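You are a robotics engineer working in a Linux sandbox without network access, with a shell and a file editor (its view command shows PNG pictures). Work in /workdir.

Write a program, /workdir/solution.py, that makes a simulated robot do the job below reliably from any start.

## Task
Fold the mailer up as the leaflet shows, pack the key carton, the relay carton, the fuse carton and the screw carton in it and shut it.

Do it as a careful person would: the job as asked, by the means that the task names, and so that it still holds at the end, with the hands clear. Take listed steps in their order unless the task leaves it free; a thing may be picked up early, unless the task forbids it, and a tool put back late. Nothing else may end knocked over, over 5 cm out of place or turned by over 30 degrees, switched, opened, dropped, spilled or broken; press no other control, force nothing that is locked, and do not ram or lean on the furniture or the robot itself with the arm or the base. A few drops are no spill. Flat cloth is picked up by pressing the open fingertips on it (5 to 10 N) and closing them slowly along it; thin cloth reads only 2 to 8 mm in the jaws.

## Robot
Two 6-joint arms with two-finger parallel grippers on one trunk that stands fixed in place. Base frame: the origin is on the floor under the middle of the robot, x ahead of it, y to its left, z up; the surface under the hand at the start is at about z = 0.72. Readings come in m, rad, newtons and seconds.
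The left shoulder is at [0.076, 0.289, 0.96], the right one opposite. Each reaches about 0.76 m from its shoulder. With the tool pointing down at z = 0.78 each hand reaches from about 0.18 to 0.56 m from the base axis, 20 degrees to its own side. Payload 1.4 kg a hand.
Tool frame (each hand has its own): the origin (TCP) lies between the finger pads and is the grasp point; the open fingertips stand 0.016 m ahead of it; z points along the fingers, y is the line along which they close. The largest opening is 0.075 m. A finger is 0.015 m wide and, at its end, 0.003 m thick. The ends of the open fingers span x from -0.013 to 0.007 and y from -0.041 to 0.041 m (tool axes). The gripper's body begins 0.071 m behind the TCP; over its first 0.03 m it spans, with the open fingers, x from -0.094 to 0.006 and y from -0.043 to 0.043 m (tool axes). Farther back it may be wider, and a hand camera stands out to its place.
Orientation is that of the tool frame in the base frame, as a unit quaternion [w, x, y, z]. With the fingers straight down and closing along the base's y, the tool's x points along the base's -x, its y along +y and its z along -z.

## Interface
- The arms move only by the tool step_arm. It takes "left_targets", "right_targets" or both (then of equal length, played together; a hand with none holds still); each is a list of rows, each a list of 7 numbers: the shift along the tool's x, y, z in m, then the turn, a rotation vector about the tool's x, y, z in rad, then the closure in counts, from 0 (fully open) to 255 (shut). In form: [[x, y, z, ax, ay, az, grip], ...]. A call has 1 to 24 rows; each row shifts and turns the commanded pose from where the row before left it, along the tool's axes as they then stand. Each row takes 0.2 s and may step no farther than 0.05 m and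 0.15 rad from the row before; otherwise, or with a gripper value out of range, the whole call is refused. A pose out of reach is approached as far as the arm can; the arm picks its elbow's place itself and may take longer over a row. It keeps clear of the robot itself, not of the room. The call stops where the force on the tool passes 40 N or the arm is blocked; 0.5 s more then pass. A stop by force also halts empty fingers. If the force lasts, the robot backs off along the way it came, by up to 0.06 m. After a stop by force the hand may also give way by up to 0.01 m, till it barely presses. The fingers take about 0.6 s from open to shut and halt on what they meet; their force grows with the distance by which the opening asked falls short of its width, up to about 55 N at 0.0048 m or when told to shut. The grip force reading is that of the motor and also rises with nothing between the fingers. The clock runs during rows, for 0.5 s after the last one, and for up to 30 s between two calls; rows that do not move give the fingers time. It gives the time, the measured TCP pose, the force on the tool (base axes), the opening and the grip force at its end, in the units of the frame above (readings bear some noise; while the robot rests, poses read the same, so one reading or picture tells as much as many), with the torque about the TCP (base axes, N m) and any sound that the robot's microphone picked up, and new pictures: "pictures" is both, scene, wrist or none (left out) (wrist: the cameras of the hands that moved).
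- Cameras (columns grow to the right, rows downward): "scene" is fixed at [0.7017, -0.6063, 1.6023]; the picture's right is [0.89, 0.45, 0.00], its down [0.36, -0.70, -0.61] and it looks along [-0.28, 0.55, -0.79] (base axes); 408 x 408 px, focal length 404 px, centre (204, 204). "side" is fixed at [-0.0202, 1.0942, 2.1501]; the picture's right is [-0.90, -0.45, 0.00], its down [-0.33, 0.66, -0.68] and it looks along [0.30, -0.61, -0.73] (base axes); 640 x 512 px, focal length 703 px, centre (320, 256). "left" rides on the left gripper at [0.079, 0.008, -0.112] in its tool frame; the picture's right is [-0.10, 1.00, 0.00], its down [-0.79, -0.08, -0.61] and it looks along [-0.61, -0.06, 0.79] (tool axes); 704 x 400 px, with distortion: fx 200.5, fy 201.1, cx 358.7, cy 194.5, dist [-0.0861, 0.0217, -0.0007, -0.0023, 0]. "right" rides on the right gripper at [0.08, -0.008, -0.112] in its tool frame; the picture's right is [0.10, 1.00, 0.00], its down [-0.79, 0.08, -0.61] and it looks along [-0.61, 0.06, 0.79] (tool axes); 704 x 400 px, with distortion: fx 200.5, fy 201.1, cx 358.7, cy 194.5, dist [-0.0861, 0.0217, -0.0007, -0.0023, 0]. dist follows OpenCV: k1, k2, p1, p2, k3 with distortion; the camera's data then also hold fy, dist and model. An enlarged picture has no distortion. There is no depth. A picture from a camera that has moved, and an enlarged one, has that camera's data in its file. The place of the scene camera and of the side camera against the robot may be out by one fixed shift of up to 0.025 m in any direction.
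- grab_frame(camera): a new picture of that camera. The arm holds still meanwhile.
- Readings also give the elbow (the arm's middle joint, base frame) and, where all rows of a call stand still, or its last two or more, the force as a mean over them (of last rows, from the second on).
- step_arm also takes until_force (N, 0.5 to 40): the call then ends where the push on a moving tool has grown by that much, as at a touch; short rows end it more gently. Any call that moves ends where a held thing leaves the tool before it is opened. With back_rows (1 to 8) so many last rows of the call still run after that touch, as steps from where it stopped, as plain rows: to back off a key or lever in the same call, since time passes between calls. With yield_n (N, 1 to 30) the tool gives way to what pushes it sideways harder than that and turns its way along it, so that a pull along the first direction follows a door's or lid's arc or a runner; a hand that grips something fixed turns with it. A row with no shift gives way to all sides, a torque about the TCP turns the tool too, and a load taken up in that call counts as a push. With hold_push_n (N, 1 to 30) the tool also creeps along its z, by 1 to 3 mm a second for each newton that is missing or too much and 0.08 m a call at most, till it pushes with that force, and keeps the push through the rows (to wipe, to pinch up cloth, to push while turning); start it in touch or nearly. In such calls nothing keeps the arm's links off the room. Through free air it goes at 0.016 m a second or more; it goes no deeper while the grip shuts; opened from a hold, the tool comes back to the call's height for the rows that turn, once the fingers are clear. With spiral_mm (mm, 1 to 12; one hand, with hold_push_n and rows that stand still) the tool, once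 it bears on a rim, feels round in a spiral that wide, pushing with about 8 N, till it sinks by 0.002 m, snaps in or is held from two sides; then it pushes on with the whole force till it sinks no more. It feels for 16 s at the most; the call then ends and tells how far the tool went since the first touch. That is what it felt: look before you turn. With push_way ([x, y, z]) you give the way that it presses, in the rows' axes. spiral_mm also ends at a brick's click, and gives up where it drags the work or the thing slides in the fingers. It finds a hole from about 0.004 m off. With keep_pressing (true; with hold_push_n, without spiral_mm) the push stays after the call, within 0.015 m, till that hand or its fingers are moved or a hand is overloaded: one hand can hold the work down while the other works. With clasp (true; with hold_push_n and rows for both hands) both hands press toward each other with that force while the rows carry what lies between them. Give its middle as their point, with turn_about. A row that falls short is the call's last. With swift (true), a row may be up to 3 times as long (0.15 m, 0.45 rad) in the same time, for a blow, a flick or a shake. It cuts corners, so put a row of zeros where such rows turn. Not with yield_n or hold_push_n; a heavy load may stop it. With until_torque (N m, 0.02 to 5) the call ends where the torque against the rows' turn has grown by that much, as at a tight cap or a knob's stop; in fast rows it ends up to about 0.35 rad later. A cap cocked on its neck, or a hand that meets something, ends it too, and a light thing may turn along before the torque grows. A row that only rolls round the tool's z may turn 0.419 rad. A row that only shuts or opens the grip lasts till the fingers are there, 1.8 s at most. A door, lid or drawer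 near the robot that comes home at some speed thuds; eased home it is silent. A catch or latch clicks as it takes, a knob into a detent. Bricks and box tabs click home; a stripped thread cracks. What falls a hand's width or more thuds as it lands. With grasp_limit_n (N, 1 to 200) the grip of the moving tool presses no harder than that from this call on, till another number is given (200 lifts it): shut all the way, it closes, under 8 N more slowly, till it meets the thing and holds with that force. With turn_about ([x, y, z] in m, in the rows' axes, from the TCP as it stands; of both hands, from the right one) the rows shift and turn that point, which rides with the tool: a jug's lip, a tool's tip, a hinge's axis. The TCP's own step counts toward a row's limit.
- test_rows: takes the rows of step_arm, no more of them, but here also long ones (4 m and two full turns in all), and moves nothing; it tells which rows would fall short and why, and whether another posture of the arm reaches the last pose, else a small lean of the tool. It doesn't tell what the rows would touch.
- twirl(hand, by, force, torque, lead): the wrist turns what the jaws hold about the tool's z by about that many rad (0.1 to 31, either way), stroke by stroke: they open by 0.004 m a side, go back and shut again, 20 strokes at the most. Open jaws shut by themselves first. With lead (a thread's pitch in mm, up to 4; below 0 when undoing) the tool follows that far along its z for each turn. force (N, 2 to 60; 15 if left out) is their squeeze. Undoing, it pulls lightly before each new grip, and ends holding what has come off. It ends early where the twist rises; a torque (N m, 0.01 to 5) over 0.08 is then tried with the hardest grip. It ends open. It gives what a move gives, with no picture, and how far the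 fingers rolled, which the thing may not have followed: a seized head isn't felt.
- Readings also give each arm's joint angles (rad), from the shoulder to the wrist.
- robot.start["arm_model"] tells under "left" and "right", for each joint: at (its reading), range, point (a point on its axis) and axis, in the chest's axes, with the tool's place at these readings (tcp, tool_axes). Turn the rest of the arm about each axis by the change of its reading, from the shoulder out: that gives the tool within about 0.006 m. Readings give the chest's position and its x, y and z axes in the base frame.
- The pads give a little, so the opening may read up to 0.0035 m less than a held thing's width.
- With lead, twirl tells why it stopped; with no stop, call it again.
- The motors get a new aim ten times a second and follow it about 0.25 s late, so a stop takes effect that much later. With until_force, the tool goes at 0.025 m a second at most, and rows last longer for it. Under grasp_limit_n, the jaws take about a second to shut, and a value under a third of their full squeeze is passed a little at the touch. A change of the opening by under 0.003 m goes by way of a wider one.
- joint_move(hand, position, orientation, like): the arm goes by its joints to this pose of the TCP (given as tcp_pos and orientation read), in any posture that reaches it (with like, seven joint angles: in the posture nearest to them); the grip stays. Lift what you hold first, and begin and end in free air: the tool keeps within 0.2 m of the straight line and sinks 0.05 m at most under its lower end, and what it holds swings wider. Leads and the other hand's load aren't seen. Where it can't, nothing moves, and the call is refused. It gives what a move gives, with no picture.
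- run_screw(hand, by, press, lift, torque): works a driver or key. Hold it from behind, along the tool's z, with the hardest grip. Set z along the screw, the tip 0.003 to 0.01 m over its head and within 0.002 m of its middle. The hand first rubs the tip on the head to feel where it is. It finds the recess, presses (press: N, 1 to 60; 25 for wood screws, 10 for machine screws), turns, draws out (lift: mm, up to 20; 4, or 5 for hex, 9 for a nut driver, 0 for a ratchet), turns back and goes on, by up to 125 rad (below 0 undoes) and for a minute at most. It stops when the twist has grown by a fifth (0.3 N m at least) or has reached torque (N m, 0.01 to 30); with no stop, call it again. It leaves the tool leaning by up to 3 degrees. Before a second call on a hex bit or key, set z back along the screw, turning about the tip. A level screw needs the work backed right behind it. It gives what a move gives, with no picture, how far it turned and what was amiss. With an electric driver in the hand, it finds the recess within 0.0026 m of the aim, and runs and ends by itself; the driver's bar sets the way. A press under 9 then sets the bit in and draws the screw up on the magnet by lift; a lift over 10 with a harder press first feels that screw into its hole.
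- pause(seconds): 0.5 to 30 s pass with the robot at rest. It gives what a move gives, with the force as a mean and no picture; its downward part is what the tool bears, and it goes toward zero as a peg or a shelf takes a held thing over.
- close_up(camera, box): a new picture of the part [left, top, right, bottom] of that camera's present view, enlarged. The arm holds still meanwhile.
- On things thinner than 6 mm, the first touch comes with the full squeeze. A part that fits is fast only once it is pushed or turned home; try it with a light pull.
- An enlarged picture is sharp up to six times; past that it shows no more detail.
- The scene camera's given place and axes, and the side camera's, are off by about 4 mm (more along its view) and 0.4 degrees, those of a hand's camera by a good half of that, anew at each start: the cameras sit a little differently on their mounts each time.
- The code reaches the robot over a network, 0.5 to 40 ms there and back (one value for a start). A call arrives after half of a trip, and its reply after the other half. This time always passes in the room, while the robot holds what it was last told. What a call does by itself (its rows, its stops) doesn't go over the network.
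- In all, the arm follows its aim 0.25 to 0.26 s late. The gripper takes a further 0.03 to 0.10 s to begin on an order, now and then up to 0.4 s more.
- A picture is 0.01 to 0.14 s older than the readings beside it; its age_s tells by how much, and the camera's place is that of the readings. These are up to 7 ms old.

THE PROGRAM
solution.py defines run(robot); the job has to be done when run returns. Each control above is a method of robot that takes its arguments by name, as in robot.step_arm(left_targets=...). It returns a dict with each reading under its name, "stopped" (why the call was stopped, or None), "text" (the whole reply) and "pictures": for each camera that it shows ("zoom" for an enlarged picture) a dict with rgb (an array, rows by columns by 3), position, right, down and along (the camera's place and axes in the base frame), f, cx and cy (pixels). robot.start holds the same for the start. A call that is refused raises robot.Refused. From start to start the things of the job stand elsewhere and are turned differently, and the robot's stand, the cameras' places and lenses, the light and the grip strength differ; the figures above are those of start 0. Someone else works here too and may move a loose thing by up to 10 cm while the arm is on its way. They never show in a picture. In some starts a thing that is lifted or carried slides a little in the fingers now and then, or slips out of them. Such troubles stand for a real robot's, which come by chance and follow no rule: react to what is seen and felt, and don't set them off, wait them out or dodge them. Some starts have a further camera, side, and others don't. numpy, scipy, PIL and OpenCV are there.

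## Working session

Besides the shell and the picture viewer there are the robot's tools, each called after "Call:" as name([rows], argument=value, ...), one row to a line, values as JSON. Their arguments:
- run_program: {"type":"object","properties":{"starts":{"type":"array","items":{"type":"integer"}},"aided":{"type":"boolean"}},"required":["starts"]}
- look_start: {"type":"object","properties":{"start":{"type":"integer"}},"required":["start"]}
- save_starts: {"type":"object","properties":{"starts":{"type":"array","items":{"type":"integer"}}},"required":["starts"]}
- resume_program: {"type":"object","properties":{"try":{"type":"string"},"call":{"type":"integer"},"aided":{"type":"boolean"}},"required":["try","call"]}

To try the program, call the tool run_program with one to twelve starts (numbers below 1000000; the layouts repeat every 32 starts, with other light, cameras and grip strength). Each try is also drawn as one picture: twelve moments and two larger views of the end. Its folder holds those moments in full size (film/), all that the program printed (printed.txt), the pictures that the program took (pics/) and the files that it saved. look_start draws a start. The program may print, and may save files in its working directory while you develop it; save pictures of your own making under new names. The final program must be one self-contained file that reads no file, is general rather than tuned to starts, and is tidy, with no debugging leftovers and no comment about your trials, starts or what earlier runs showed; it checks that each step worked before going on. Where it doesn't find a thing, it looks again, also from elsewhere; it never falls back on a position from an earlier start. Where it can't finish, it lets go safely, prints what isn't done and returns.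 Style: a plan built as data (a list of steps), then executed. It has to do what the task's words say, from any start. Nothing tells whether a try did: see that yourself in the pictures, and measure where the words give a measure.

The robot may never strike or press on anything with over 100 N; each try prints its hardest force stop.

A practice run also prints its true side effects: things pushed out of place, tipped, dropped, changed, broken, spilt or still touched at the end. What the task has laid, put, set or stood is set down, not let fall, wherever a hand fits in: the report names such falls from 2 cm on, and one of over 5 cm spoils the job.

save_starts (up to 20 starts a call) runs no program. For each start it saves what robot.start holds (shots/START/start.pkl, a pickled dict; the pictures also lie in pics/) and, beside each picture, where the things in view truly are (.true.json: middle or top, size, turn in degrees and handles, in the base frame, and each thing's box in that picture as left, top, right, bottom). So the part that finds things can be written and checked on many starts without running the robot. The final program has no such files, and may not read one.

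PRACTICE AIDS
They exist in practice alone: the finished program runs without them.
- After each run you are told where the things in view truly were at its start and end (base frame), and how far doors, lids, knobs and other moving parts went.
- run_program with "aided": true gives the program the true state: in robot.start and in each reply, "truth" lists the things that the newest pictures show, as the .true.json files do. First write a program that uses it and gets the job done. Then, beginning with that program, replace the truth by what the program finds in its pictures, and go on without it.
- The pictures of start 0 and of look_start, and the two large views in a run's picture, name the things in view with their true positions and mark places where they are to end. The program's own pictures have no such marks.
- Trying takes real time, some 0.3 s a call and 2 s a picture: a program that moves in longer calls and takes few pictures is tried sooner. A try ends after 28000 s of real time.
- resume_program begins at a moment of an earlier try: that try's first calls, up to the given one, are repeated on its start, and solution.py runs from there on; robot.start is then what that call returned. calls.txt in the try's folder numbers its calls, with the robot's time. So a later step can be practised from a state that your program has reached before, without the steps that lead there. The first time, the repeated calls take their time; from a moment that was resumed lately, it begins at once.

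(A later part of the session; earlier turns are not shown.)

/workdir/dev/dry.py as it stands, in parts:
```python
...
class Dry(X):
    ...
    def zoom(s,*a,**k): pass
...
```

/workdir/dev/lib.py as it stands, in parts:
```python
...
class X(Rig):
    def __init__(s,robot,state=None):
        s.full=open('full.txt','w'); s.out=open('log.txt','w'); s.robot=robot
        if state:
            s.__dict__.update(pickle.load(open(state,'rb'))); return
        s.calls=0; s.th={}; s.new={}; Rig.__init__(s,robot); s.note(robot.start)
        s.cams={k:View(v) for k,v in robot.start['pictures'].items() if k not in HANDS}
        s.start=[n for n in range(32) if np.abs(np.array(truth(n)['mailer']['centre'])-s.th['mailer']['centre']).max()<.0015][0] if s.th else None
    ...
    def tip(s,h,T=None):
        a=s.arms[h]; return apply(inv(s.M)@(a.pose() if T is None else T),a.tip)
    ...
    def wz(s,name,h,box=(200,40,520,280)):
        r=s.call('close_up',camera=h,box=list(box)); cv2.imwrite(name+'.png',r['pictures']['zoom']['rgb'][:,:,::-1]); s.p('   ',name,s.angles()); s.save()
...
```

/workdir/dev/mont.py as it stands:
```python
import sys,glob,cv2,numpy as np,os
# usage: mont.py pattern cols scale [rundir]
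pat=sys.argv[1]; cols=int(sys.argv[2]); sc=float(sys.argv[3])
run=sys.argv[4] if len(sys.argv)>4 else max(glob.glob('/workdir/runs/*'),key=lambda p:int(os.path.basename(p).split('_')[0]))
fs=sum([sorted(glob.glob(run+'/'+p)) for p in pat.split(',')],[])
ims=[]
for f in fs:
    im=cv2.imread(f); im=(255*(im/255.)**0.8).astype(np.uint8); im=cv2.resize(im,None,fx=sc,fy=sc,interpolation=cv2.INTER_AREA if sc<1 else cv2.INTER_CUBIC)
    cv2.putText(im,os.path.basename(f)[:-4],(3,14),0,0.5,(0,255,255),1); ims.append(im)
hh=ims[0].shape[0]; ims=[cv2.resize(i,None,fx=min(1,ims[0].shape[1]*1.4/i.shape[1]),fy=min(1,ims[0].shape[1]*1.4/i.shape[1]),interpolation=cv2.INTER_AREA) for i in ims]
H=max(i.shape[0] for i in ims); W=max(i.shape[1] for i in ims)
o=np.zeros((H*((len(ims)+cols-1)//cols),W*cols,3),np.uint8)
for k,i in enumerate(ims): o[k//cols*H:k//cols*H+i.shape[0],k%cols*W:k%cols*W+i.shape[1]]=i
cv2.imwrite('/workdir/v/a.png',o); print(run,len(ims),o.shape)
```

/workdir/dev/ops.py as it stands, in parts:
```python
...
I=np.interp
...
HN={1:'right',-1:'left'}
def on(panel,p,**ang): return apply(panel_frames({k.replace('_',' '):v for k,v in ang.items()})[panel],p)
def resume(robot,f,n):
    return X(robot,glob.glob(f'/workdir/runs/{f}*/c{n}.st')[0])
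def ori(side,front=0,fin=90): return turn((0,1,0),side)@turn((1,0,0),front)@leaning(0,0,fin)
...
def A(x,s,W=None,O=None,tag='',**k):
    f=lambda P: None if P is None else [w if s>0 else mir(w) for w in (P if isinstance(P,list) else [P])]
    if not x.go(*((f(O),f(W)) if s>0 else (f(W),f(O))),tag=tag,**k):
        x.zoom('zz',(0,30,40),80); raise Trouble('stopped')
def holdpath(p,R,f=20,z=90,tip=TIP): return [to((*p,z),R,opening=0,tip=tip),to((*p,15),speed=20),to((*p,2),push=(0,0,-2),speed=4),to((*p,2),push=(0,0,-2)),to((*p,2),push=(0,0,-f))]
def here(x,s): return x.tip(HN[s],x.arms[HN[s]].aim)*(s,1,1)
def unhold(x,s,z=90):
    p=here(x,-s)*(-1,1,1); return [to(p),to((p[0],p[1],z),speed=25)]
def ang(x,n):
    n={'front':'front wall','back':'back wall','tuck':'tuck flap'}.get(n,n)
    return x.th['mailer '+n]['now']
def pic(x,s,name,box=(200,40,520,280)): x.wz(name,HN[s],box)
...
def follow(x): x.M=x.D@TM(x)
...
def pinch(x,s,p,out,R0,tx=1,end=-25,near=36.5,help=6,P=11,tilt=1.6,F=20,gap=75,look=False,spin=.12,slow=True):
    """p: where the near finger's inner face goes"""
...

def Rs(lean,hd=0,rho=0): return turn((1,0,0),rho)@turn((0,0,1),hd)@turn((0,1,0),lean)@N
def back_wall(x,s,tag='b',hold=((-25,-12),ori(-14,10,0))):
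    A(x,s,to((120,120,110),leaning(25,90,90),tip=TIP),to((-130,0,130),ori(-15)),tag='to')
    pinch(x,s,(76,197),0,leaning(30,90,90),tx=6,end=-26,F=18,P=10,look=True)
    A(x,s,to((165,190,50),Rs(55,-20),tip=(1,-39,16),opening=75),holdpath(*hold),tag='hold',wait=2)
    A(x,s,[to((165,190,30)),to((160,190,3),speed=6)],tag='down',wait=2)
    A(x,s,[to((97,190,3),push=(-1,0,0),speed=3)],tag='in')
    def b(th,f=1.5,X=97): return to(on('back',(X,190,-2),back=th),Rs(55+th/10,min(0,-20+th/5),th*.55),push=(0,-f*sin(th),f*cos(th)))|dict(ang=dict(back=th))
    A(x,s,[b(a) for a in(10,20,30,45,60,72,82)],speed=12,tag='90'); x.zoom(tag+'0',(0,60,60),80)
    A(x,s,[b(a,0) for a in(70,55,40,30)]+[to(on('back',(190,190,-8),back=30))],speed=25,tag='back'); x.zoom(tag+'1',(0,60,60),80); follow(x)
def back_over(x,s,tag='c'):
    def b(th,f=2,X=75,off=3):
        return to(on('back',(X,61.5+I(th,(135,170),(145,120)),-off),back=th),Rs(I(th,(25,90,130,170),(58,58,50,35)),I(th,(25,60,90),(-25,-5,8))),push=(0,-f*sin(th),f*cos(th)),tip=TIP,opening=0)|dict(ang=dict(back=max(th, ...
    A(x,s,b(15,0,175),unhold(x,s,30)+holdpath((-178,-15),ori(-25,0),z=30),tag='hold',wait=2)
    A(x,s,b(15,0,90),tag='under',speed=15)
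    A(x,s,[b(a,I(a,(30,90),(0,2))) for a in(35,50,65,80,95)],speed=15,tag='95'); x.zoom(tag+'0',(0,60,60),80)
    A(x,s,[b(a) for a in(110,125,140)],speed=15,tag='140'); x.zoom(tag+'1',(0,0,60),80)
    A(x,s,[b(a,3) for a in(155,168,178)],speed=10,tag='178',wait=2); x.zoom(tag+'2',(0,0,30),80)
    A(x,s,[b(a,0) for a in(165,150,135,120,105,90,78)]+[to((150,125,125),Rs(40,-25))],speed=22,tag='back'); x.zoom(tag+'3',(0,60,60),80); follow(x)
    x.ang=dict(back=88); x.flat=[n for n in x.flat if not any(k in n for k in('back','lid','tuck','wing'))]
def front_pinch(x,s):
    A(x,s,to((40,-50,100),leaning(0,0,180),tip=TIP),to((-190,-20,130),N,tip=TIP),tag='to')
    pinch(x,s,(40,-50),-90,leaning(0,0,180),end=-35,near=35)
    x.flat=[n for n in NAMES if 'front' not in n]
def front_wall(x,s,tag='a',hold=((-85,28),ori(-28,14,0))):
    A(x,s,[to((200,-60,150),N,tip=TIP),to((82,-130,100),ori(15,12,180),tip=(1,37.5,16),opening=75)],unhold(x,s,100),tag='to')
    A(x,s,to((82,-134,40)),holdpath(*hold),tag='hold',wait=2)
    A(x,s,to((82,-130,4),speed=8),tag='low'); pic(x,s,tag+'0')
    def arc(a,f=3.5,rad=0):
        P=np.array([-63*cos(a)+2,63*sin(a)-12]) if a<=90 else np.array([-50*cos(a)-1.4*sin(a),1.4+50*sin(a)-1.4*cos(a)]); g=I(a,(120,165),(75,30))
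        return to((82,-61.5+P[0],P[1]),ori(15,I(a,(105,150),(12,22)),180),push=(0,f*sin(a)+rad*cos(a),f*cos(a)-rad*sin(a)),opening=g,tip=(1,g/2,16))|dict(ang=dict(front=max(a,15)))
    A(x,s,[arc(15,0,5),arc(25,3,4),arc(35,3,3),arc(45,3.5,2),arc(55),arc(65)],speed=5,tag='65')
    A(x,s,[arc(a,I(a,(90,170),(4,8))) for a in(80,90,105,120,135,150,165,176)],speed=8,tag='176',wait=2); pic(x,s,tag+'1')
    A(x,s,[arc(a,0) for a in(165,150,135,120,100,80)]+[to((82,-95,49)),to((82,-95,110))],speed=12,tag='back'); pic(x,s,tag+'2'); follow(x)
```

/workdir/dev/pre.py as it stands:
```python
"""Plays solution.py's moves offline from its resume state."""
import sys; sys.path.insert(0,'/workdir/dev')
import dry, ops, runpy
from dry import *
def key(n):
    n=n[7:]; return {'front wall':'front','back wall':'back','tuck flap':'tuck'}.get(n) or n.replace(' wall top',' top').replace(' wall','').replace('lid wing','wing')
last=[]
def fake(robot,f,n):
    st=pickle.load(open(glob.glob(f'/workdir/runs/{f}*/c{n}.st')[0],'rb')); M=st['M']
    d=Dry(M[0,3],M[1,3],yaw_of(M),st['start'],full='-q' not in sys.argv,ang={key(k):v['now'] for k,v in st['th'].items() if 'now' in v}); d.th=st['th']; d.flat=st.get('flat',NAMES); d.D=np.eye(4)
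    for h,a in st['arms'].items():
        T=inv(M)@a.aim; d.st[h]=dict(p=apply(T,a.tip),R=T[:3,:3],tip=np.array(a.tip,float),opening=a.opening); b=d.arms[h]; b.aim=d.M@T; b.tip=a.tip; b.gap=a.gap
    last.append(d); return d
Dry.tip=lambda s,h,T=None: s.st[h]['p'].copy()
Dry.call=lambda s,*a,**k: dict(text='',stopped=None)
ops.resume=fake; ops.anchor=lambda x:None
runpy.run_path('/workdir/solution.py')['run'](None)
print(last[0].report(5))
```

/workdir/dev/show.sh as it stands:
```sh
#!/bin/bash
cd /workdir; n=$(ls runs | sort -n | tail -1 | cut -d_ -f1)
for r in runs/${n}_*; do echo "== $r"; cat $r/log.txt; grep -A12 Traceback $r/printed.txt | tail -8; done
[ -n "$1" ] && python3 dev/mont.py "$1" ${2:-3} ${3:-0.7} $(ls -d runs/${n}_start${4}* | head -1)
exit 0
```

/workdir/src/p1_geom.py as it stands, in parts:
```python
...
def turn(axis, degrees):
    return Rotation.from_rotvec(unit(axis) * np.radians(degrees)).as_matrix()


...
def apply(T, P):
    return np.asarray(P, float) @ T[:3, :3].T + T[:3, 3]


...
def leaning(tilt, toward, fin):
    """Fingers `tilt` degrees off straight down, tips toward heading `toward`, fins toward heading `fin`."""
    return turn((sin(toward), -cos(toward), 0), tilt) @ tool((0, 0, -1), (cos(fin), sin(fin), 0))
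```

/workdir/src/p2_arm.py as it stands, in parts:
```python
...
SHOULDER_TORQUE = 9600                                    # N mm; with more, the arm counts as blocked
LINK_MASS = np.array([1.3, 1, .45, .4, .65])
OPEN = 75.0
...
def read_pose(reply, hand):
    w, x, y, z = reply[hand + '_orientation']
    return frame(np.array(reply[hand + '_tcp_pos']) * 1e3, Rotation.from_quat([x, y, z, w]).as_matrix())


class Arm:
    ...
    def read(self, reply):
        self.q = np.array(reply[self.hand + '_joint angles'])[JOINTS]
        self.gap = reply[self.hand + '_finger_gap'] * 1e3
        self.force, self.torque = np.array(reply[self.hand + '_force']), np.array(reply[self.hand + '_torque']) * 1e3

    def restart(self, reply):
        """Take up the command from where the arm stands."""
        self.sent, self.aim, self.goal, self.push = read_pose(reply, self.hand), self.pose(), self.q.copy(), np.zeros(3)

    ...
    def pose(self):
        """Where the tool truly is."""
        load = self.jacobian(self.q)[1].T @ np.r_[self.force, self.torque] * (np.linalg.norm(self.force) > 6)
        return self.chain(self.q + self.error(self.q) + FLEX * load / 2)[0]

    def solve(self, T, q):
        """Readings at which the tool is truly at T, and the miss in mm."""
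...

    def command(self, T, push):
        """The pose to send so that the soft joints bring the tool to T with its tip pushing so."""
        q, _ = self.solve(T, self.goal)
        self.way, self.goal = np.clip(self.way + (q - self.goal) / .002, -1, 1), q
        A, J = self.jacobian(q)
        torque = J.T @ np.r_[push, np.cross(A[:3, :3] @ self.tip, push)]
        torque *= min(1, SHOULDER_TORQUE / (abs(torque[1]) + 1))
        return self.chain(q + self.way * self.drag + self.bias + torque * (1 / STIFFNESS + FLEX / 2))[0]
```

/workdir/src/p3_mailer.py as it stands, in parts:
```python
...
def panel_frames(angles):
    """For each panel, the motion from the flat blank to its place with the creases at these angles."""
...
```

```bash
cd /workdir; python3 - <<'E'
s=open('dev/ops.py').read(); s=s[:s.index('def Rs(lean')]
s+='''
def Rs(lean,hd=0,rho=0): return turn((1,0,0),rho)@turn((0,0,1),hd)@turn((0,1,0),lean)@N
def row(table,a):
    t=np.array(table,float); return [I(a,t[:,0],c) for c in t[:,1:].T]
def tagged(w,**k): return w|dict(ang={n.replace('_',' '):v for n,v in k.items()})
def front_pinch(x,s):
    A(x,s,to((40,-50,100),leaning(0,0,180),tip=TIP),to((-190,-20,130),N,tip=TIP),tag='to')
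    pinch(x,s,(40,-50),-90,leaning(0,0,180),end=-35,near=35)
    x.flat=[n for n in NAMES if 'front' not in n]
def front_wall(x,s,tag='a'):
    A(x,s,[to((60,-134,60),ori(0,12,180),tip=(1,37.5,16),opening=75),to((60,-134,40))],holdpath((-65,25),leaning(32,15,90)),tag='hold',wait=2)
    A(x,s,to((60,-130,4),speed=8),tag='low')
    def arc(a,f=3.5,rad=0,way=None):
        P=np.array([-63*cos(a)+2,63*sin(a)-12]) if a<=90 else np.array([-51*cos(a)-2*sin(a),1.4+51*sin(a)-2*cos(a)]); w=a if way is None else way
        return tagged(to((60,-61.5+P[0],P[1]),push=(0,f*sin(w)+rad*cos(a),f*cos(w)-rad*sin(a))),front=max(a,15))
    A(x,s,[arc(15,0,5),arc(25,3,4),arc(35,3,3),arc(45,3.5,2),arc(55),arc(65)],speed=5,tag='65')
    A(x,s,[arc(a,f,0,w) for a,f,w in((80,3.5,80),(90,3.5,90),(105,3.5,115),(120,4,135),(132,5,150),(142,10,160))],speed=8,tag='142',wait=1); pic(x,s,tag+'0')
    A(x,s,[arc(148,24,0,168),arc(160,30,0,172)],speed=4,tag='press',wait=3); pic(x,s,tag+'1')
    A(x,s,[arc(a,0) for a in(158,140,120,100,85)]+[to((60,-85,49)),to((60,-90,110))],speed=12,tag='back'); pic(x,s,tag+'2'); follow(x)
    x.ang=dict(front=90); x.ang.update({h+' front ear':-41 for h in HANDS})
def back_wall(x,s,tag='b'):
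    A(x,s,[to((150,-20,140),N,tip=TIP),to((120,120,110),leaning(25,90,90))],unhold(x,s,110),tag='to')
    pinch(x,s,(76,197),0,leaning(30,90,90),tx=6,end=-26,F=18,P=10)
    A(x,s,to((165,190,50),Rs(55,-20),tip=(1,-39,16),opening=75),holdpath((-55,-15),ori(-22,5,100),z=110),tag='hold',wait=2)
    A(x,s,[to((165,190,30)),to((160,190,3),speed=6)],tag='down',wait=2)
    A(x,s,[to((97,190,3),push=(-1,0,0),speed=3)],tag='in')
    def b(th,f=1.5,X=97): return tagged(to(on('back',(X,190,-2),back=th),Rs(55+th/10,min(0,-20+th/5),th*.55),push=(0,-f*sin(th),f*cos(th))),back=th)
    A(x,s,[b(a) for a in(10,20,30,45,60,72,82)],speed=12,tag='90'); x.zoom(tag+'0',(0,60,60),80)
    A(x,s,[b(a,0) for a in(70,55,40,30)]+[to(on('back',(190,190,-8),back=30))],speed=25,tag='back'); x.zoom(tag+'1',(0,60,60),80); follow(x)
OVER=((15,90,145,3,55,21,76),(35,75,145,3,55,18,78),(60,75,145,3,58,4,87),(80,75,140,3,50,-3,95),(95,75,130,4,38,-3,102),(110,72,105,5,30,0,105),(122,70,80,5,30,0,105),(133,65,56,5,30,0,105),(148,65,55,4,26,0,105),(162,65,55,3,22,0,105))
def back_over(x,s,tag='c'):
    def b(th,f=0,way=None,X=None):
        Xt,r,off,*o=row(OVER,th); w=th if way is None else way
        return tagged(to(on('back',(X or Xt,61.5+r,-off),back=th),ori(*o),push=(0,-f*sin(w),f*cos(w)),tip=TIP,opening=0),back=max(th,33),lid=I(th,(150,162),(0,-14)))
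    A(x,s,b(15,X=175),[to(here(x,-s)*(-1,1,1)),to((-70,-20,100),speed=20),to((-178,-20,100))]+holdpath((-180,-15),ori(-28,0),z=40),tag='hold',wait=2)
    A(x,s,b(15),tag='under',speed=15)
    A(x,s,[b(a,I(a,(30,90),(0,2))) for a in(35,50,65,80,95)],speed=15,tag='95'); x.zoom(tag+'0',(0,60,60),80)
    A(x,s,[b(110,2,115),b(122,3,135),b(133,5,150),b(142,10,160)],speed=10,tag='142'); pic(x,s,tag+'1')
    A(x,s,[b(148,24,168),b(160,30,172)],speed=4,tag='press',wait=3); pic(x,s,tag+'2')
    A(x,s,[b(a) for a in(158,145,133,122,110,95,80)]+[to((190,95,125),ori(45,5))],speed=15,tag='back'); x.zoom(tag+'3',(0,60,60),80); follow(x)
    x.ang.update(back=88,lid=0); x.ang.update({h+' back ear':-41 for h in HANDS}); x.flat=[n for n in x.flat if not any(k in n for k in('back','lid','tuck','wing'))]
EAR={'back':((-60,24,40,0,75),(-45,19,40,0,75),(-15,9,40,0,75),(15,5,40,3,75),(45,5,40,10,72),(75,5,40,20,60),(105,4,40,30,50),(135,3,38,37,42),(170,3,32,40,32)),
     'front':((-60,8,5,15,190),(-45,6,5,15,190),(-15,6,15,15,195),(15,5,30,10,200),(45,4,40,10,200),(75,4,45,10,200),(105,4,45,8,200),(135,6,40,0,185),(170,4,30,-10,180))}
def ear(x,s,wall,tag='e',w0=86,peak=174):
    sy=1 if wall=='back' else -1; n=f'right {wall} ear'
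    def P(e,f=0,more=0):
        off,*o=row(EAR[wall],e); T=panel_frames({wall:w0-6*(e>130)*(f>0),n:e})[n]
        return to(apply(T,(145,sy*(61.5+20),-off-more)),ori(*o),push=T[:3,2]*f,tip=TIP,opening=0)|dict(ang={f'{HN[s]} {wall} ear':max(e,-41 if f or e<0 else 86)})
    p=P(-48,0,4)['p']
    if wall=='back': A(x,s,[to((215,120,70),ori(45,0,75),tip=TIP,opening=0),to((170,135,30)),to(p+(8,12,0),speed=12),P(-48,0,4)|dict(speed=6)],tag='pre')
    else: A(x,s,[to((170,-30,130),ori(20,10,140),tip=TIP,opening=0),to(p+(0,-4,75),ori(*EAR[wall][1][2:])),P(-48,0,4)|dict(speed=15)],tag='pre')
    pic(x,s,tag+'0')
    A(x,s,[P(e,1.3) for e in(-35,-15,5,25,45,65,85,105,125,145,160,peak)],speed=8,tag='in',wait=2); pic(x,s,tag+'1')
    A(x,s,[P(e) for e in(150,125,105,85,65)]+[to((190,sy*20,80),speed=20)],speed=12,tag='back'); pic(x,s,tag+'2')
def ears(x,s,tag):
    ear(x,s,'back',tag+'b'); ear(x,s,'front',tag+'f')
def rehold(x,s,p,R): A(x,s,O=unhold(x,s,50)+holdpath(p,R,z=50),tag='hold',wait=2)
'''
open('dev/ops.py','w').write(s)
E
cat > solution.py <<'E'
import sys; sys.path.insert(0,'/workdir/dev')
from ops import *
def run(robot):
    x=resume(robot,'051',21)
    front_wall(x,1); back_wall(x,1); back_over(x,1); ears(x,1,'d')
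E
python3 dev/pre.py | cut -c1-150 | grep -v '^65\|^142\|^press'
```

```text
back.4 | L room 1.15 | R room 0.81 f:F=-1 | hands=51
pinch.0 | L room 1.09 | R room 1.16 f:rw=-1 | hands=156
roll.0 | L room 1.09 | R room 1.14 f:rw=0 | hands=142
in.0 | L room 1.15 | R room 0.62 f:rw=2 | hands=169
90.0 | L room 1.15 | R room 0.59 f:rw=-1 | hands=161
90.1 | L room 1.15 | R room 0.55 f:rw=-1 | hands=154
90.2 | L room 1.15 | R room 0.51 f:rw=-1 | hands=148
90.3 | L room 1.15 | R room 0.46 f:rw=-1 | hands=143
90.4 | L room 1.15 | R room 0.40 f:rw=-1 | hands=128
90.5 | L room 1.15 b:lid=9 b:lw=11 | R room 0.36 f:rw=-1 | hands=124
90.6 | L room 1.15 f:B=0 f:lid=-1 f:lbe=-0 f:lw=-1 b:B=9 b:lid=-1 b:lbe=3 b:lw=-1 | R room 0.32 f:rw=-1 | hands=125
back.0 | L room 1.15 | R room 0.37 f:rw=-1 | hands=124
back.1 | L room 1.15 | R room 0.42 f:rw=-1 | hands=132
back.2 | L room 1.15 | R room 0.47 f:rw=-1 | hands=144
back.3 | L room 1.15 | R room 0.51 f:rw=-1 | hands=148
under.0 | L room 1.08 | R room 0.61 f:rw=-1 b:rw=1 | hands=294
95.0 | L room 1.08 | R room 0.60 f:lid=-1 f:rw=-1 | hands=268
95.1 | L room 1.08 | R room 0.54 f:lid=-1 f:rw=-1 b:rw=11 | hands=261
95.2 | L room 1.08 | R room 0.51 f:lid=-1 f:rw=-1 b:rw=9 | hands=258
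95.3 | L room 1.08 | R room 0.40 f:lid=-1 f:rw=-1 b:rw=11 | hands=256
95.4 | L room 1.08 | R room 0.55 f:lid=-1 f:rw=2 b:tuck=3 | hands=253
back.4 | L room 1.08 | R room 0.78 f:lid=3 | hands=246
back.5 | L room 1.08 | R room 0.55 f:lid=-1 f:rw=2 b:tuck=3 | hands=253
back.6 | L room 1.08 | R room 0.40 f:lid=-1 f:rw=-1 b:rw=11 | hands=256
pre.0 | L room 1.08 | R room 0.11(j3) | hands=392
pre.3 | L room 1.08 | R room 0.68 f:rbe=3 b:rw=10 | hands=295
in.0 | L room 1.08 | R room 0.67 f:rbe=-1 | hands=310
in.1 | L room 1.08 | R room 0.70 f:rbe=-1 | hands=322
in.2 | L room 1.08 | R room 0.80 f:rbe=0 | hands=326
in.3 | L room 1.08 | R room 0.83 f:rbe=2 | hands=322
in.4 | L room 1.08 | R room 0.82 f:rbe=2 | hands=313
in.10 | L room 1.08 | R room 0.44 f:rbe=2 b:rw=12 | hands=196
in.11 | L room 1.08 | R room 0.47 f:B=1 f:rbe=-1 b:rw=4 | hands=186
pre.1 | L room 1.08 | R room 0.36 plat=23 | hands=240
in.0 | L room 1.08 | R room 0.21 f:rfe=-1 | hands=234
in.1 | L room 1.08 | R room 0.20 f:rfe=1 | hands=251
in.2 | L room 1.08 | R room 0.29 f:rfe=2 | hands=270
in.4 | L room 1.08 | R room 0.15(j5) f:rfe=1 | hands=285
in.5 | L room 1.08 | R room 0.18 f:rfe=0 | hands=279
in.6 | L room 1.08 | R room 0.23 f:rfe=-0 | hands=268
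in.7 | L room 1.08 | R room 0.29 f:rfe=-1 | hands=253
in.8 | L room 1.08 | R room 0.48 f:rfe=-1 | hands=234
in.9 | L room 1.08 | R room 0.62 f:rfe=-1 | hands=212
in.10 | L room 1.08 | R room 0.68 f:rfe=-1 | hands=195
in.11 | L room 1.08 | R room 0.73 f:F=-1 f:rfe=-0 | hands=185
back.0 | L room 1.08 | R room 0.64 f:rfe=-1 | hands=206
back.1 | L room 1.08 | R room 0.48 f:rfe=-1 | hands=234
back.2 | L room 1.08 | R room 0.29 f:rfe=-1 | hands=253
back.3 | L room 1.08 | R room 0.23 f:rfe=0 | hands=268
back.5 | L room 1.08 | R room -0.18(j5) | hands=356
[(np.float64(-0.18), 'back', 'r', 5, ''), (np.float64(0.11), 'pre', 'r', 0, ''), (np.float64(0.15), 'in', 'r', 4, ''), (np.float64(0.18), 'back', 'r',
```

```bash
cd /workdir; python3 - <<'E'
s=open('dev/ops.py').read()
s=s.replace("for a in(10,20,30,45,60,72,82)],speed=12","for a in(10,20,30,45,60,72)],speed=12").replace("for a in(70,55,40,30)]+[to(on('back',(190,190,-8),back=30))]","for a in(60,45,35,25)]+[to(on('back',(190,190,-8),back=25))]")
s=s.replace("(-15,6,15,15,195),(15,5,30,10,200),(45,4,40,10,200),(75,4,45,10,200),(105,4,45,8,200)","(-15,6,15,15,190),(15,5,30,10,190),(45,5,40,10,190),(75,5,45,10,190),(105,5,45,8,190)").replace("(-60,8,5,15,190),(-45,6,5,15,190)","(-60,8,5,15,185),(-45,6,5,15,185)")
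s=s.replace("[to((190,sy*20,80),speed=20)]","[to((160,sy*25,50),speed=15),to((200,0,100),ori(30,5,100))]").replace("to((215,120,70),ori(45,0,75)","to((215,110,70),ori(35,10,75)")
s=s.replace("(105,4,40,30,50),(135,3,38,37,42),(170,3,32,40,32)","(105,4,40,30,50),(135,3,38,37,42),(170,3,30,42,28)")
open('dev/ops.py','w').write(s)
E
python3 dev/pre.py -q
```

```text
[(np.float64(0.16), 'back', 'r', 5, ''), (np.float64(0.21), 'hold', 'l', 4, 'plat'), (np.float64(0.22), 'in', 'r', 1, ''), (np.float64(0.23), 'in', 'r', 0, ''), (np.float64(0.23), 'pre', 'r', 2, 'plat')]
```

Call:
resume_program(try="051_start28", call=21, aided=true)

```text
start 28: the program crashed; ended at 126 s after 37 calls; force stops 0; side effects: kit box left inner is still touched; picture: runs/058_start28/film.png
truly, at the start (base frame, m): mailer middle [0.373, -0.12, 0.721], turned -91.0 degrees; key carton middle [0.305, 0.154, 0.728], turned -101.0 degrees; mailer inside top [0.377, -0.12, 0.723], turned -91.0 degrees; relay carton middle [0.5, 0.094, 0.73], turned -6.0 degrees; fuse carton middle [0.466, -0.332, 0.728], turned -17.0 degrees; screw carton middle [0.334, -0.416, 0.728], turned -169.0 degrees; mailer left front ear middle [0.283, 0.009, 0.721], turned to -0.0 degrees (shut 90.0, open 0.0); mailer left outer wall middle [0.375, 0.015, 0.721], turned to 0.0 degrees (shut 90.0, open 0.0); mailer left wall top middle [0.376, 0.05, 0.721], turned to 0.0 degrees (shut 90.0, open 0.0); mailer right front ear middle [0.28, -0.246, 0.721], turned to -0.0 degrees (shut 90.0, open 0.0); mailer front wall middle [0.28, -0.119, 0.721], turned to 0.0 degrees (shut 90.0, open 0.0); mailer right outer wall middle [0.371, -0.255, 0.721], turned to 0.0 degrees (shut 90.0, open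 0.0); mailer left inner wall middle [0.376, 0.084, 0.721], turned to 0.0 degrees (shut 90.0, open 0.0); mailer right wall top middle [0.371, -0.29, 0.721], turned to 0.0 degrees (shut 90.0, open 0.0); mailer right inner wall middle [0.37, -0.324, 0.721], turned to 0.0 degrees (shut 90.0, open 0.0); mailer right back ear middle [0.463, -0.249, 0.721], turned to 0.0 degrees (shut 90.0, open 0.0)
truly, at the end (base frame, m): mailer middle [0.375, -0.121, 0.722], turned -90.0 degrees; key carton middle [0.305, 0.154, 0.728], turned -101.0 degrees; mailer inside top [0.379, -0.121, 0.723], turned -90.0 degrees; relay carton middle [0.5, 0.094, 0.73], turned -6.0 degrees; fuse carton middle [0.466, -0.332, 0.728], turned -17.0 degrees; screw carton middle [0.334, -0.416, 0.728], turned -169.0 degrees; mailer left inner wall middle [0.374, 0.083, 0.721], turned to 1.0 degrees (shut 90.0, open 0.0); mailer left wall top middle [0.375, 0.049, 0.721], turned to -0.8 degrees (shut 90.0, open 0.0); mailer left outer wall middle [0.375, 0.014, 0.722], turned to -0.1 degrees (shut 90.0, open 0.0); mailer left front ear middle [0.303, 0.005, 0.75], turned to -10.4 degrees (shut 90.0, open 0.0); mailer right lid wing middle [0.442, -0.236, 0.845], turned to 14.5 degrees (shut 90.0, open 0.0); mailer left back ear middle [0.447, 0.005, 0.751], turned to -16.9 degrees (shut 90.0, open 0.0); mailer right back ear middle [0.448, -0.247, 0.751], turned to -16.9 degrees (shut 90.0, open 0.0); mailer left lid wing middle [0.447, -0.005, 0.845], turned to 0.0 degrees (shut 90.0, open 0.0); mailer right inner wall middle [0.376, -0.325, 0.722], turned to -0.1 degrees (shut 90.0, open 0.0); mailer right wall top middle [0.376, -0.291, 0.722], turned to -0.0 degrees (shut 90.0, open 0.0)
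truly, parts that move: mailer left front ear turns from 90 (shut) to 0 (open) degrees: -0 at the start, -24.9 to -0 on the way, -10.4 at the end; mailer left outer wall turns from 90 (shut) to 0 (open) degrees: 0 at the start, -0.1 to 3.4 on the way, -0.1 at the end; mailer left wall top turns from 90 (shut) to 0 (open) degrees: 0 at the start, -0.9 to 0 on the way, -0.8 at the end; mailer right front ear turns from 90 (shut) to 0 (open) degrees: -0 at the start, -24.9 to -0 on the way, -10.5 at the end; mailer front wall turns from 90 (shut) to 0 (open) degrees: 0 at the start, 0 to 146.1 on the way, 79.3 at the end; mailer right outer wall turns from 90 (shut) to 0 (open) degrees: 0 at the start, 0 to 0.1 on the way, 0.1 at the end; mailer left inner wall turns from 90 (shut) to 0 (open) degrees: 0 at the start, 0 to 1.2 on the way, 1 at the end; mailer right wall top turns from 90 (shut) to 0 (open) degrees: 0 at the start, 0 to 0 on the way, -0 at the end
Traceback (most recent call last):
  File "solution.py", line 5, in run
    front_wall(x,1); back_wall(x,1); back_over(x,1); ears(x,1,'d')
                                     ~~~~~~~~~^^^^^
  File "/workdir/dev/ops.py", line 96, in back_over
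    x.ang.update(back=88,lid=0); x.ang.update({h+' back ear':-41 for h in HANDS}); x.flat=[n for n in x.flat if not any(k in n for k in('back','lid','tuck','wing'))]
                                                                                                      ^^^^^^
AttributeError: 'X' object has no attribute 'flat'
```

```bash
cd /workdir; dev/show.sh '[a-z]*.png' 5 .5 | cut -c1-150
```

```text
== runs/058_start28
#22 hold L[-69,22,0] e[-4,-3,-2] F[-1,-1,24] R[61,-136,38] e[1,-2,-2] F[1,-1,1] 
#23 low R[61,-132,3] e[1,-2,-1] F[0,0,0] 
#24 65 R[59,-87,44] e[-1,-1,-2] F[1,-5,-1] 
#25 142 R[63,-43,24] e[3,-20,-11] F[1,-5,4] 
    a0 F=123 M[4,3,0],2,0
#27 press R[60,-32,15] e[0,-18,-6] F[-1,-4,30] 
    a1 F=146 lfe=-25 rfe=-25 M[4,3,0],2,0
#29 back R[60,-90,110] e[0,0,0] F[0,0,-1] 
    a2 F=79 lfe=-10 rfe=-10 M[4,3,0],2,0
#31 to L[-70,24,110] e[1,0,0] F[1,1,-1] R[121,118,108] e[1,-2,-2] F[0,-3,0] 
#32 over R[75,196,34] e[1,-1,-1] F[0,-2,0] 
    fix  134 at tip [ 0.8  2.2 -0.7] [0.2 0.1 0.2] F=79 lfe=-10 M[-3,0,1],1,0
#34 press R[69,196,2] e[-5,-1,0] F[5,-1,20] 
#35 pinch R[69,195,2] e[-5,-2,0] F[4,0,19] gap73.3 
#36 roll R[67,195,2] e[-7,-2,0] F[6,-1,21] gap67.9 
#37 roll R[66,196,1] e[-8,-1,-1] F[5,-2,20] gap63.8 
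#38 open R[75,196,4] e[1,-1,1] F[0,0,10] 
#39 up R[74,195,55] e[0,-2,-5] F[0,0,0] 
#40 hold L[-58,-18,2] e[-3,-3,0] F[-2,-1,25] R[166,189,49] e[1,-1,-1] F[-1,-3,0] 
#41 down R[161,188,1] e[1,-2,-2] F[0,-1,0] 
#42 in R[105,191,2] e[8,1,-1] F[2,0,0] 
#43 90 R[101,102,112] e[4,-2,-10] F[0,3,-3] 
    b0 B=66 F=79 lfe=-10 lid=7 rlw=28 M[-3,1,1],1,0
#45 back R[192,180,46] e[2,-2,-1] F[0,-3,0] 
    b1 B=26 F=79 lfe=-10 rlw=14 M[-3,1,1],1,0
#48 hold L[-182,-15,1] e[-2,0,-1] F[-1,-2,24] R[175,202,34] e[0,-1,0] F[-1,-1,0] 
#49 under R[104,206,34] e[14,4,-1] F[4,2,-1] 
#50 95 R[79,52,128] e[4,-3,-3] F[2,4,0] 
    c0 B=95 lbe=-5 lfe=-10 liw=1 low=3 lid=4 rlw=15 M[-3,-1,11],1,4
#52 142 R[64,19,43] e[-1,-2,3] F[0,5,10] 
    c1 B=140 lbe=-6 lfe=-10 liw=1 lwt=-1 lid=2 rbe=-6 rlw=15 M[-3,-1,1],1,0
#54 press R[59,11,29] e[-6,0,4] F[0,6,29] 
    c2 B=150 lbe=-30 lfe=-10 liw=1 lwt=-1 lid=2 rbe=-30 rlw=15 M[-3,-1,1],1,0
#57 back R[189,93,125] e[-1,-2,0] F[-1,-2,0] 
    c3 lbe=-17 lfe=-10 liw=1 lwt=-1 rbe=-17 rlw=14 M[-3,-1,2],1,0
  File "solution.py", line 5, in run
    front_wall(x,1); back_wall(x,1); back_over(x,1); ears(x,1,'d')
                                     ~~~~~~~~~^^^^^
  File "/workdir/dev/ops.py", line 96, in back_over
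    x.ang.update(back=88,lid=0); x.ang.update({h+' back ear':-41 for h in HANDS}); x.flat=[n for n in x.flat if not any(k in n for k in('back','lid','
                                                                                                      ^^^^^^
AttributeError: 'X' object has no attribute 'flat'
runs/058_start28 10 (770, 2465, 3)
```

```bash
cd /workdir; sed -i "s/^    def __init__(s,robot,state=None):/    flat=NAMES; ang={}\n&/" dev/lib.py; cat > solution.py <<'E'
import sys; sys.path.insert(0,'/workdir/dev')
from ops import *
def run(robot):
    x=resume(robot,'058',54); s=1; x.ang.update(back=150)
    def b(th,f=0,up=0,X=-65): return to(on('back',(X,61.5+55,-3-up),back=th),ori(-22,0,75),push=(0,-f*sin(165),f*cos(165)))
    A(x,s,O=[to(here(x,-s)*(-1,1,1)),to((-190,-10,110),speed=20),b(150,0,50),b(150,0,10),b(150,1)|dict(speed=4)],tag='second',wait=2); x.zoom('z0',(0,30,40),80)
    for th,f in((152,6),(154,12),(156,20),(158,28)):
        A(x,s,O=b(th,f),speed=4,tag='press',wait=3); pic(x,-1,f'z{f}')
    x.wz('zb','left',(330,60,450,160)); x.wz('zc','right',(300,60,420,160))
E
python3 dev/pre.py | cut -c1-150
```

```text
second.0 | L room 1.09 | R room 1.03 f:B=-1 f:lid=-0 | hands=213
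second.1 | L room 0.93 | R room 1.03 f:B=-1 f:lid=-0 | hands=234
second.2 | L room 0.65 | R room 1.03 f:B=-1 f:lid=-0 | hands=84
second.3 | L room 0.83 | R room 1.03 f:B=-1 f:lid=-0 | hands=68
second.4 | L room 0.87 | R room 1.03 f:B=-1 f:lid=-0 | hands=66
press.0 | L room 0.88 | R room 1.03 f:B=-1 f:lid=-0 | hands=66
press.0 | L room 0.89 | R room 1.03 f:B=-1 f:lid=-0 | hands=65
press.0 | L room 0.89 f:B=2 f:lid=3 | R room 1.03 f:B=-1 f:lid=-0 | hands=65
press.0 | L room 0.90 f:B=1 f:lid=1 | R room 1.03 f:B=-1 f:lid=-0 | hands=65
[(np.float64(0.38), 'press', 'l', 0, 'plat'), (np.float64(0.39), 'press', 'l', 0, 'plat'), (np.float64(0.46), 'second', 'l', 0, 'plat'), (np.float64(0
```

Call:
resume_program(try="058_start28", call=54, aided=true)

```text
start 28: the program ran to its end; ended at 130 s after 12 calls; force stops 0; side effects: kit box back is still touched; kit box lid is still touched; picture: runs/059_start28/film.png
truly, at the start (base frame, m): mailer middle [0.373, -0.12, 0.721], turned -91.0 degrees; key carton middle [0.305, 0.154, 0.728], turned -101.0 degrees; mailer inside top [0.377, -0.12, 0.723], turned -91.0 degrees; relay carton middle [0.5, 0.094, 0.73], turned -6.0 degrees; fuse carton middle [0.466, -0.332, 0.728], turned -17.0 degrees; screw carton middle [0.334, -0.416, 0.728], turned -169.0 degrees; mailer left front ear middle [0.283, 0.009, 0.721], turned to -0.0 degrees (shut 90.0, open 0.0); mailer left outer wall middle [0.375, 0.015, 0.721], turned to 0.0 degrees (shut 90.0, open 0.0); mailer left wall top middle [0.376, 0.05, 0.721], turned to 0.0 degrees (shut 90.0, open 0.0); mailer right front ear middle [0.28, -0.246, 0.721], turned to -0.0 degrees (shut 90.0, open 0.0); mailer front wall middle [0.28, -0.119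, 0.721], turned to 0.0 degrees (shut 90.0, open 0.0); mailer right outer wall middle [0.371, -0.255, 0.721], turned to 0.0 degrees (shut 90.0, open 0.0); mailer left inner wall middle [0.376, 0.084, 0.721], turned to 0.0 degrees (shut 90.0, open 0.0); mailer right wall top middle [0.371, -0.29, 0.721], turned to 0.0 degrees (shut 90.0, open 0.0); mailer right inner wall middle [0.37, -0.324, 0.721], turned to 0.0 degrees (shut 90.0, open 0.0); mailer right back ear middle [0.463, -0.249, 0.721], turned to 0.0 degrees (shut 90.0, open 0.0)
truly, at the end (base frame, m): mailer middle [0.375, -0.121, 0.721], turned -90.0 degrees; key carton middle [0.305, 0.154, 0.728], turned -101.0 degrees; mailer inside top [0.379, -0.121, 0.723], turned -90.0 degrees; relay carton middle [0.5, 0.094, 0.73], turned -6.0 degrees; fuse carton middle [0.466, -0.332, 0.728], turned -17.0 degrees; screw carton middle [0.334, -0.416, 0.728], turned -169.0 degrees; mailer left back ear middle [0.414, -0.016, 0.756], turned to -78.8 degrees (shut 90.0, open 0.0); mailer right back ear middle [0.415, -0.226, 0.756], turned to -78.8 degrees (shut 90.0, open 0.0); mailer left outer wall middle [0.375, 0.014, 0.722], turned to 0.1 degrees (shut 90.0, open 0.0); mailer left lid wing middle [0.321, -0.006, 0.765], turned to 0.0 degrees (shut 90.0, open 0.0); mailer right outer wall middle [0.376, -0.256, 0.722], turned to 0.1 degrees (shut 90.0, open 0.0); mailer right lid wing middle [0.32, -0.236, 0.761], turned to 10.7 degrees (shut 90.0, open 0.0); mailer back wall middle [0.406, -0.121, 0.73], turned to 164.2 degrees (shut 90.0, open 0.0); mailer lid middle [0.322, -0.121, 0.765], turned to -10.2 degrees (shut 90.0, open 0.0); mailer left wall top middle [0.374, 0.049, 0.722], turned to -0.9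 degrees (shut 90.0, open 0.0); mailer left front ear middle [0.296, 0.005, 0.747], turned to -10.0 degrees (shut 90.0, open 0.0)
truly, parts that move: mailer left front ear turns from 90 (shut) to 0 (open) degrees: -0 at the start, -24.9 to -0 on the way, -10 at the end; mailer left outer wall turns from 90 (shut) to 0 (open) degrees: 0 at the start, 0 to 3.4 on the way, 0.1 at the end; mailer left wall top turns from 90 (shut) to 0 (open) degrees: 0 at the start, -0.9 to 0 on the way, -0.9 at the end; mailer right front ear turns from 90 (shut) to 0 (open) degrees: -0 at the start, -24.9 to -0 on the way, -10.3 at the end; mailer front wall turns from 90 (shut) to 0 (open) degrees: 0 at the start, 0 to 146.1 on the way, 64.7 at the end; mailer right outer wall turns from 90 (shut) to 0 (open) degrees: 0 at the start, 0 to 0.1 on the way, 0.1 at the end; mailer left inner wall turns from 90 (shut) to 0 (open) degrees: 0 at the start, 0 to 1.2 on the way, 1 at the end; mailer right wall top turns from 90 (shut) to 0 (open) degrees: 0 at the start, 0 to 0 on the way, -0 at the end
```

```bash
cd /workdir; dev/show.sh '[a-z]*.png' 4 .6 | cut -c1-150
```

```text
== runs/059_start28
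#55 second L[-66,16,34] e[-1,0,2] F[0,1,0] 
    z0 B=162 F=65 lbe=-78 lid=-8 rbe=-78 rfe=-10 rlw=11 M[-3,-1,1],1,0
#57 press L[-75,4,21] e[-10,-11,-10] F[1,1,2] 
    z6 B=163 lbe=-79 lfe=-10 lwt=-1 lid=-8 rbe=-79 rlw=11 M[-3,-1,1],1,0
#59 press L[-74,5,21] e[-9,-9,-8] F[0,4,9] 
    z12 B=163 lbe=-79 lfe=-10 lwt=-1 lid=-9 rbe=-79 rlw=11 M[-3,-1,1],1,0
#61 press L[-75,4,19] e[-10,-9,-9] F[1,5,18] 
    z20 B=164 lbe=-79 lfe=-10 lwt=-1 lid=-10 rbe=-79 rlw=11 M[-3,-1,1],1,0
#63 press L[-75,4,19] e[-10,-8,-7] F[0,3,16] 
    z28 B=164 lbe=-79 lfe=-10 lwt=-1 lid=-10 rbe=-79 rlw=11 M[-3,-1,1],1,0
    zb B=164 lbe=-79 lfe=-10 lwt=-1 lid=-10 rbe=-79 rlw=11 M[-3,-1,1],1,0
    zc B=164 lbe=-79 lfe=-10 lwt=-1 lid=-10 rbe=-79 rlw=11 M[-3,-1,1],1,0
runs/059_start28 8 (1200, 3072, 3)
```

```bash
cd /workdir; python3 - <<'E'
s=open('src/p2_arm.py').read()
s=s.replace('''    def command(self, T, push):''','''    def steer(self):
        """Lean the command against what keeps the tool off its aim."""
        lag = self.goal - self.solve(self.pose(), self.q)[0]
        self.bias = np.clip(self.bias + .7 * lag, -MOST_BIAS, MOST_BIAS)

    def command(self, T, push):''').replace("LINK_MASS =","MOST_BIAS = np.array([.03, .03, .03, .12, .1, .05])\nLINK_MASS =")
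s=s.replace("self.sent, self.aim, self.goal, self.push = read_pose(reply, self.hand), self.pose(), self.q.copy(), np.zeros(3)","self.sent, self.aim, self.goal = read_pose(reply, self.hand), self.pose(), self.q.copy()\n        self.push, self.bias = np.zeros(3), np.zeros(6)")
open('src/p2_arm.py','w').write(s)
s=open('dev/ops.py').read()
s=s.replace("def holdpath(",'''def T_(x,s,W,tag='',**k):
    for w in W:
        A(x,s,w,tag=tag,wait=0,**k)
        if not hasattr(x,'dry'): x.arms[HN[s]].steer()
def relax(x,s): x.arms[HN[s]].bias=np.zeros(6)
def dwell(x,s,w,z,n=5):
    for i in range(n):
        if x.tip(HN[s])[2]<z: break
        A(x,s,w,tag='dwell',wait=6)
def holdpath(''')
s=s.replace('''    A(x,s,[arc(a,f,0,w) for a,f,w in((80,3.5,80),(90,3.5,90),(105,3.5,115),(120,4,135),(132,5,150),(142,10,160))],speed=8,tag='142',wait=1); pic(x,s,tag+'0')
    A(x,s,[arc(148,24,0,168),arc(160,30,0,172)],speed=4,tag='press',wait=3); pic(x,s,tag+'1')
''','''    T_(x,s,[arc(a,f,0,w) for a,f,w in((80,4,80),(92,4.2,92),(105,4.5,105),(116,5,116),(126,5,126),(134,5.5,136))],speed=8,tag='134'); pic(x,s,tag+'0')
    A(x,s,[arc(146,14,0,160),arc(155,27,0,170)],speed=4,tag='press',wait=3); dwell(x,s,arc(155,27,0,170),24); pic(x,s,tag+'1'); relax(x,s)
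''').replace("-51*cos(a)-2*sin(a),1.4+51*sin(a)-2*cos(a)","-54*cos(a)-2*sin(a),1.4+54*sin(a)-2*cos(a)")
s=s.replace('''    A(x,s,[b(110,2,115),b(122,3,135),b(133,5,150),b(142,10,160)],speed=10,tag='142'); pic(x,s,tag+'1')
    A(x,s,[b(148,24,168),b(160,30,172)],speed=4,tag='press',wait=3); pic(x,s,tag+'2')
''','''    T_(x,s,[b(110,2.2,112),b(122,3,128),b(128,3.7,136),b(134,5,145)],speed=10,tag='134'); pic(x,s,tag+'1')
    A(x,s,[b(146,14,162),b(155,27,170)],speed=4,tag='press',wait=3); dwell(x,s,b(155,27,170),24); pic(x,s,tag+'2'); relax(x,s)
''')
open('dev/ops.py','w').write(s)
E
cat > solution.py <<'E'
import sys; sys.path.insert(0,'/workdir/dev')
from ops import *
def run(robot):
    x=resume(robot,'051',21)
    front_wall(x,1); back_wall(x,1); back_over(x,1); ears(x,1,'d')
E
python3 dev/pre.py -q
```

```text
[(np.float64(0.16), 'back', 'r', 5, ''), (np.float64(0.21), 'hold', 'l', 4, 'plat'), (np.float64(0.22), 'in', 'r', 1, ''), (np.float64(0.23), 'in', 'r', 0, ''), (np.float64(0.23), 'pre', 'r', 2, 'plat')]
```

Call:
resume_program(try="051_start28", call=21, aided=true)

```text
start 28: the program ran to its end; ended at 168 s after 63 calls; force stops 0; side effects: kit box left inner is still touched; picture: runs/060_start28/film.png
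truly, at the start (base frame, m): mailer middle [0.373, -0.12, 0.721], turned -91.0 degrees; key carton middle [0.305, 0.154, 0.728], turned -101.0 degrees; mailer inside top [0.377, -0.12, 0.723], turned -91.0 degrees; relay carton middle [0.5, 0.094, 0.73], turned -6.0 degrees; fuse carton middle [0.466, -0.332, 0.728], turned -17.0 degrees; screw carton middle [0.334, -0.416, 0.728], turned -169.0 degrees; mailer left front ear middle [0.283, 0.009, 0.721], turned to -0.0 degrees (shut 90.0, open 0.0); mailer left outer wall middle [0.375, 0.015, 0.721], turned to 0.0 degrees (shut 90.0, open 0.0); mailer left wall top middle [0.376, 0.05, 0.721], turned to 0.0 degrees (shut 90.0, open 0.0); mailer right front ear middle [0.28, -0.246, 0.721], turned to -0.0 degrees (shut 90.0, open 0.0); mailer front wall middle [0.28, -0.119, 0.721], turned to 0.0 degrees (shut 90.0, open 0.0); mailer right outer wall middle [0.371, -0.255, 0.721], turned to 0.0 degrees (shut 90.0, open 0.0); mailer left inner wall middle [0.376, 0.084, 0.721], turned to 0.0 degrees (shut 90.0, open 0.0); mailer right wall top middle [0.371, -0.29, 0.721], turned to 0.0 degrees (shut 90.0, open 0.0); mailer right inner wall middle [0.37, -0.324, 0.721], turned to 0.0 degrees (shut 90.0, open 0.0); mailer right back ear middle [0.463, -0.249, 0.721], turned to 0.0 degrees (shut 90.0, open 0.0)
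truly, at the end (base frame, m): mailer middle [0.375, -0.121, 0.722], turned -89.0 degrees; key carton middle [0.305, 0.154, 0.728], turned -101.0 degrees; mailer inside top [0.379, -0.121, 0.724], turned -89.0 degrees; relay carton middle [0.5, 0.094, 0.73], turned -6.0 degrees; fuse carton middle [0.466, -0.332, 0.728], turned -17.0 degrees; screw carton middle [0.334, -0.416, 0.728], turned -169.0 degrees; mailer left inner wall middle [0.372, 0.083, 0.721], turned to 1.1 degrees (shut 90.0, open 0.0); mailer left wall top middle [0.373, 0.048, 0.721], turned to -0.1 degrees (shut 90.0, open 0.0); mailer left outer wall middle [0.373, 0.014, 0.722], turned to -1.2 degrees (shut 90.0, open 0.0); mailer left front ear middle [0.29, -0.001, 0.749], turned to -36.3 degrees (shut 90.0, open 0.0); mailer right inner wall middle [0.378, -0.326, 0.722], turned to 0.3 degrees (shut 90.0, open 0.0); mailer right wall top middle [0.378, -0.291, 0.722], turned to 0.5 degrees (shut 90.0, open 0.0); mailer right lid wing middle [0.455, -0.236, 0.844], turned to 10.8 degrees (shut 90.0, open 0.0); mailer left back ear middle [0.456, 0.002, 0.75], turned to -35.9 degrees (shut 90.0, open 0.0); mailer right outer wall middle [0.377, -0.256, 0.722], turned to 0.3 degrees (shut 90.0, open 0.0); mailer right front ear middle [0.336, -0.221, 0.756], turned to 91.2 degrees (shut 90.0, open 0.0)
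truly, parts that move: mailer left front ear turns from 90 (shut) to 0 (open) degrees: -0 at the start, -69.4 to -0 on the way, -36.3 at the end; mailer left outer wall turns from 90 (shut) to 0 (open) degrees: 0 at the start, -1.2 to 3 on the way, -1.2 at the end; mailer left wall top turns from 90 (shut) to 0 (open) degrees: 0 at the start, -0.9 to 0.5 on the way, -0.1 at the end; mailer right front ear turns from 90 (shut) to 0 (open) degrees: -0 at the start, -69.4 to 172 on the way, 91.2 at the end; mailer front wall turns from 90 (shut) to 0 (open) degrees: 0 at the start, 0 to 159.5 on the way, 79.2 at the end; mailer right outer wall turns from 90 (shut) to 0 (open) degrees: 0 at the start, -1.1 to 0.3 on the way, 0.3 at the end; mailer left inner wall turns from 90 (shut) to 0 (open) degrees: 0 at the start, 0 to 1.3 on the way, 1.1 at the end; mailer right wall top turns from 90 (shut) to 0 (open) degrees: 0 at the start, 0 to 0.5 on the way, 0.5 at the end
```

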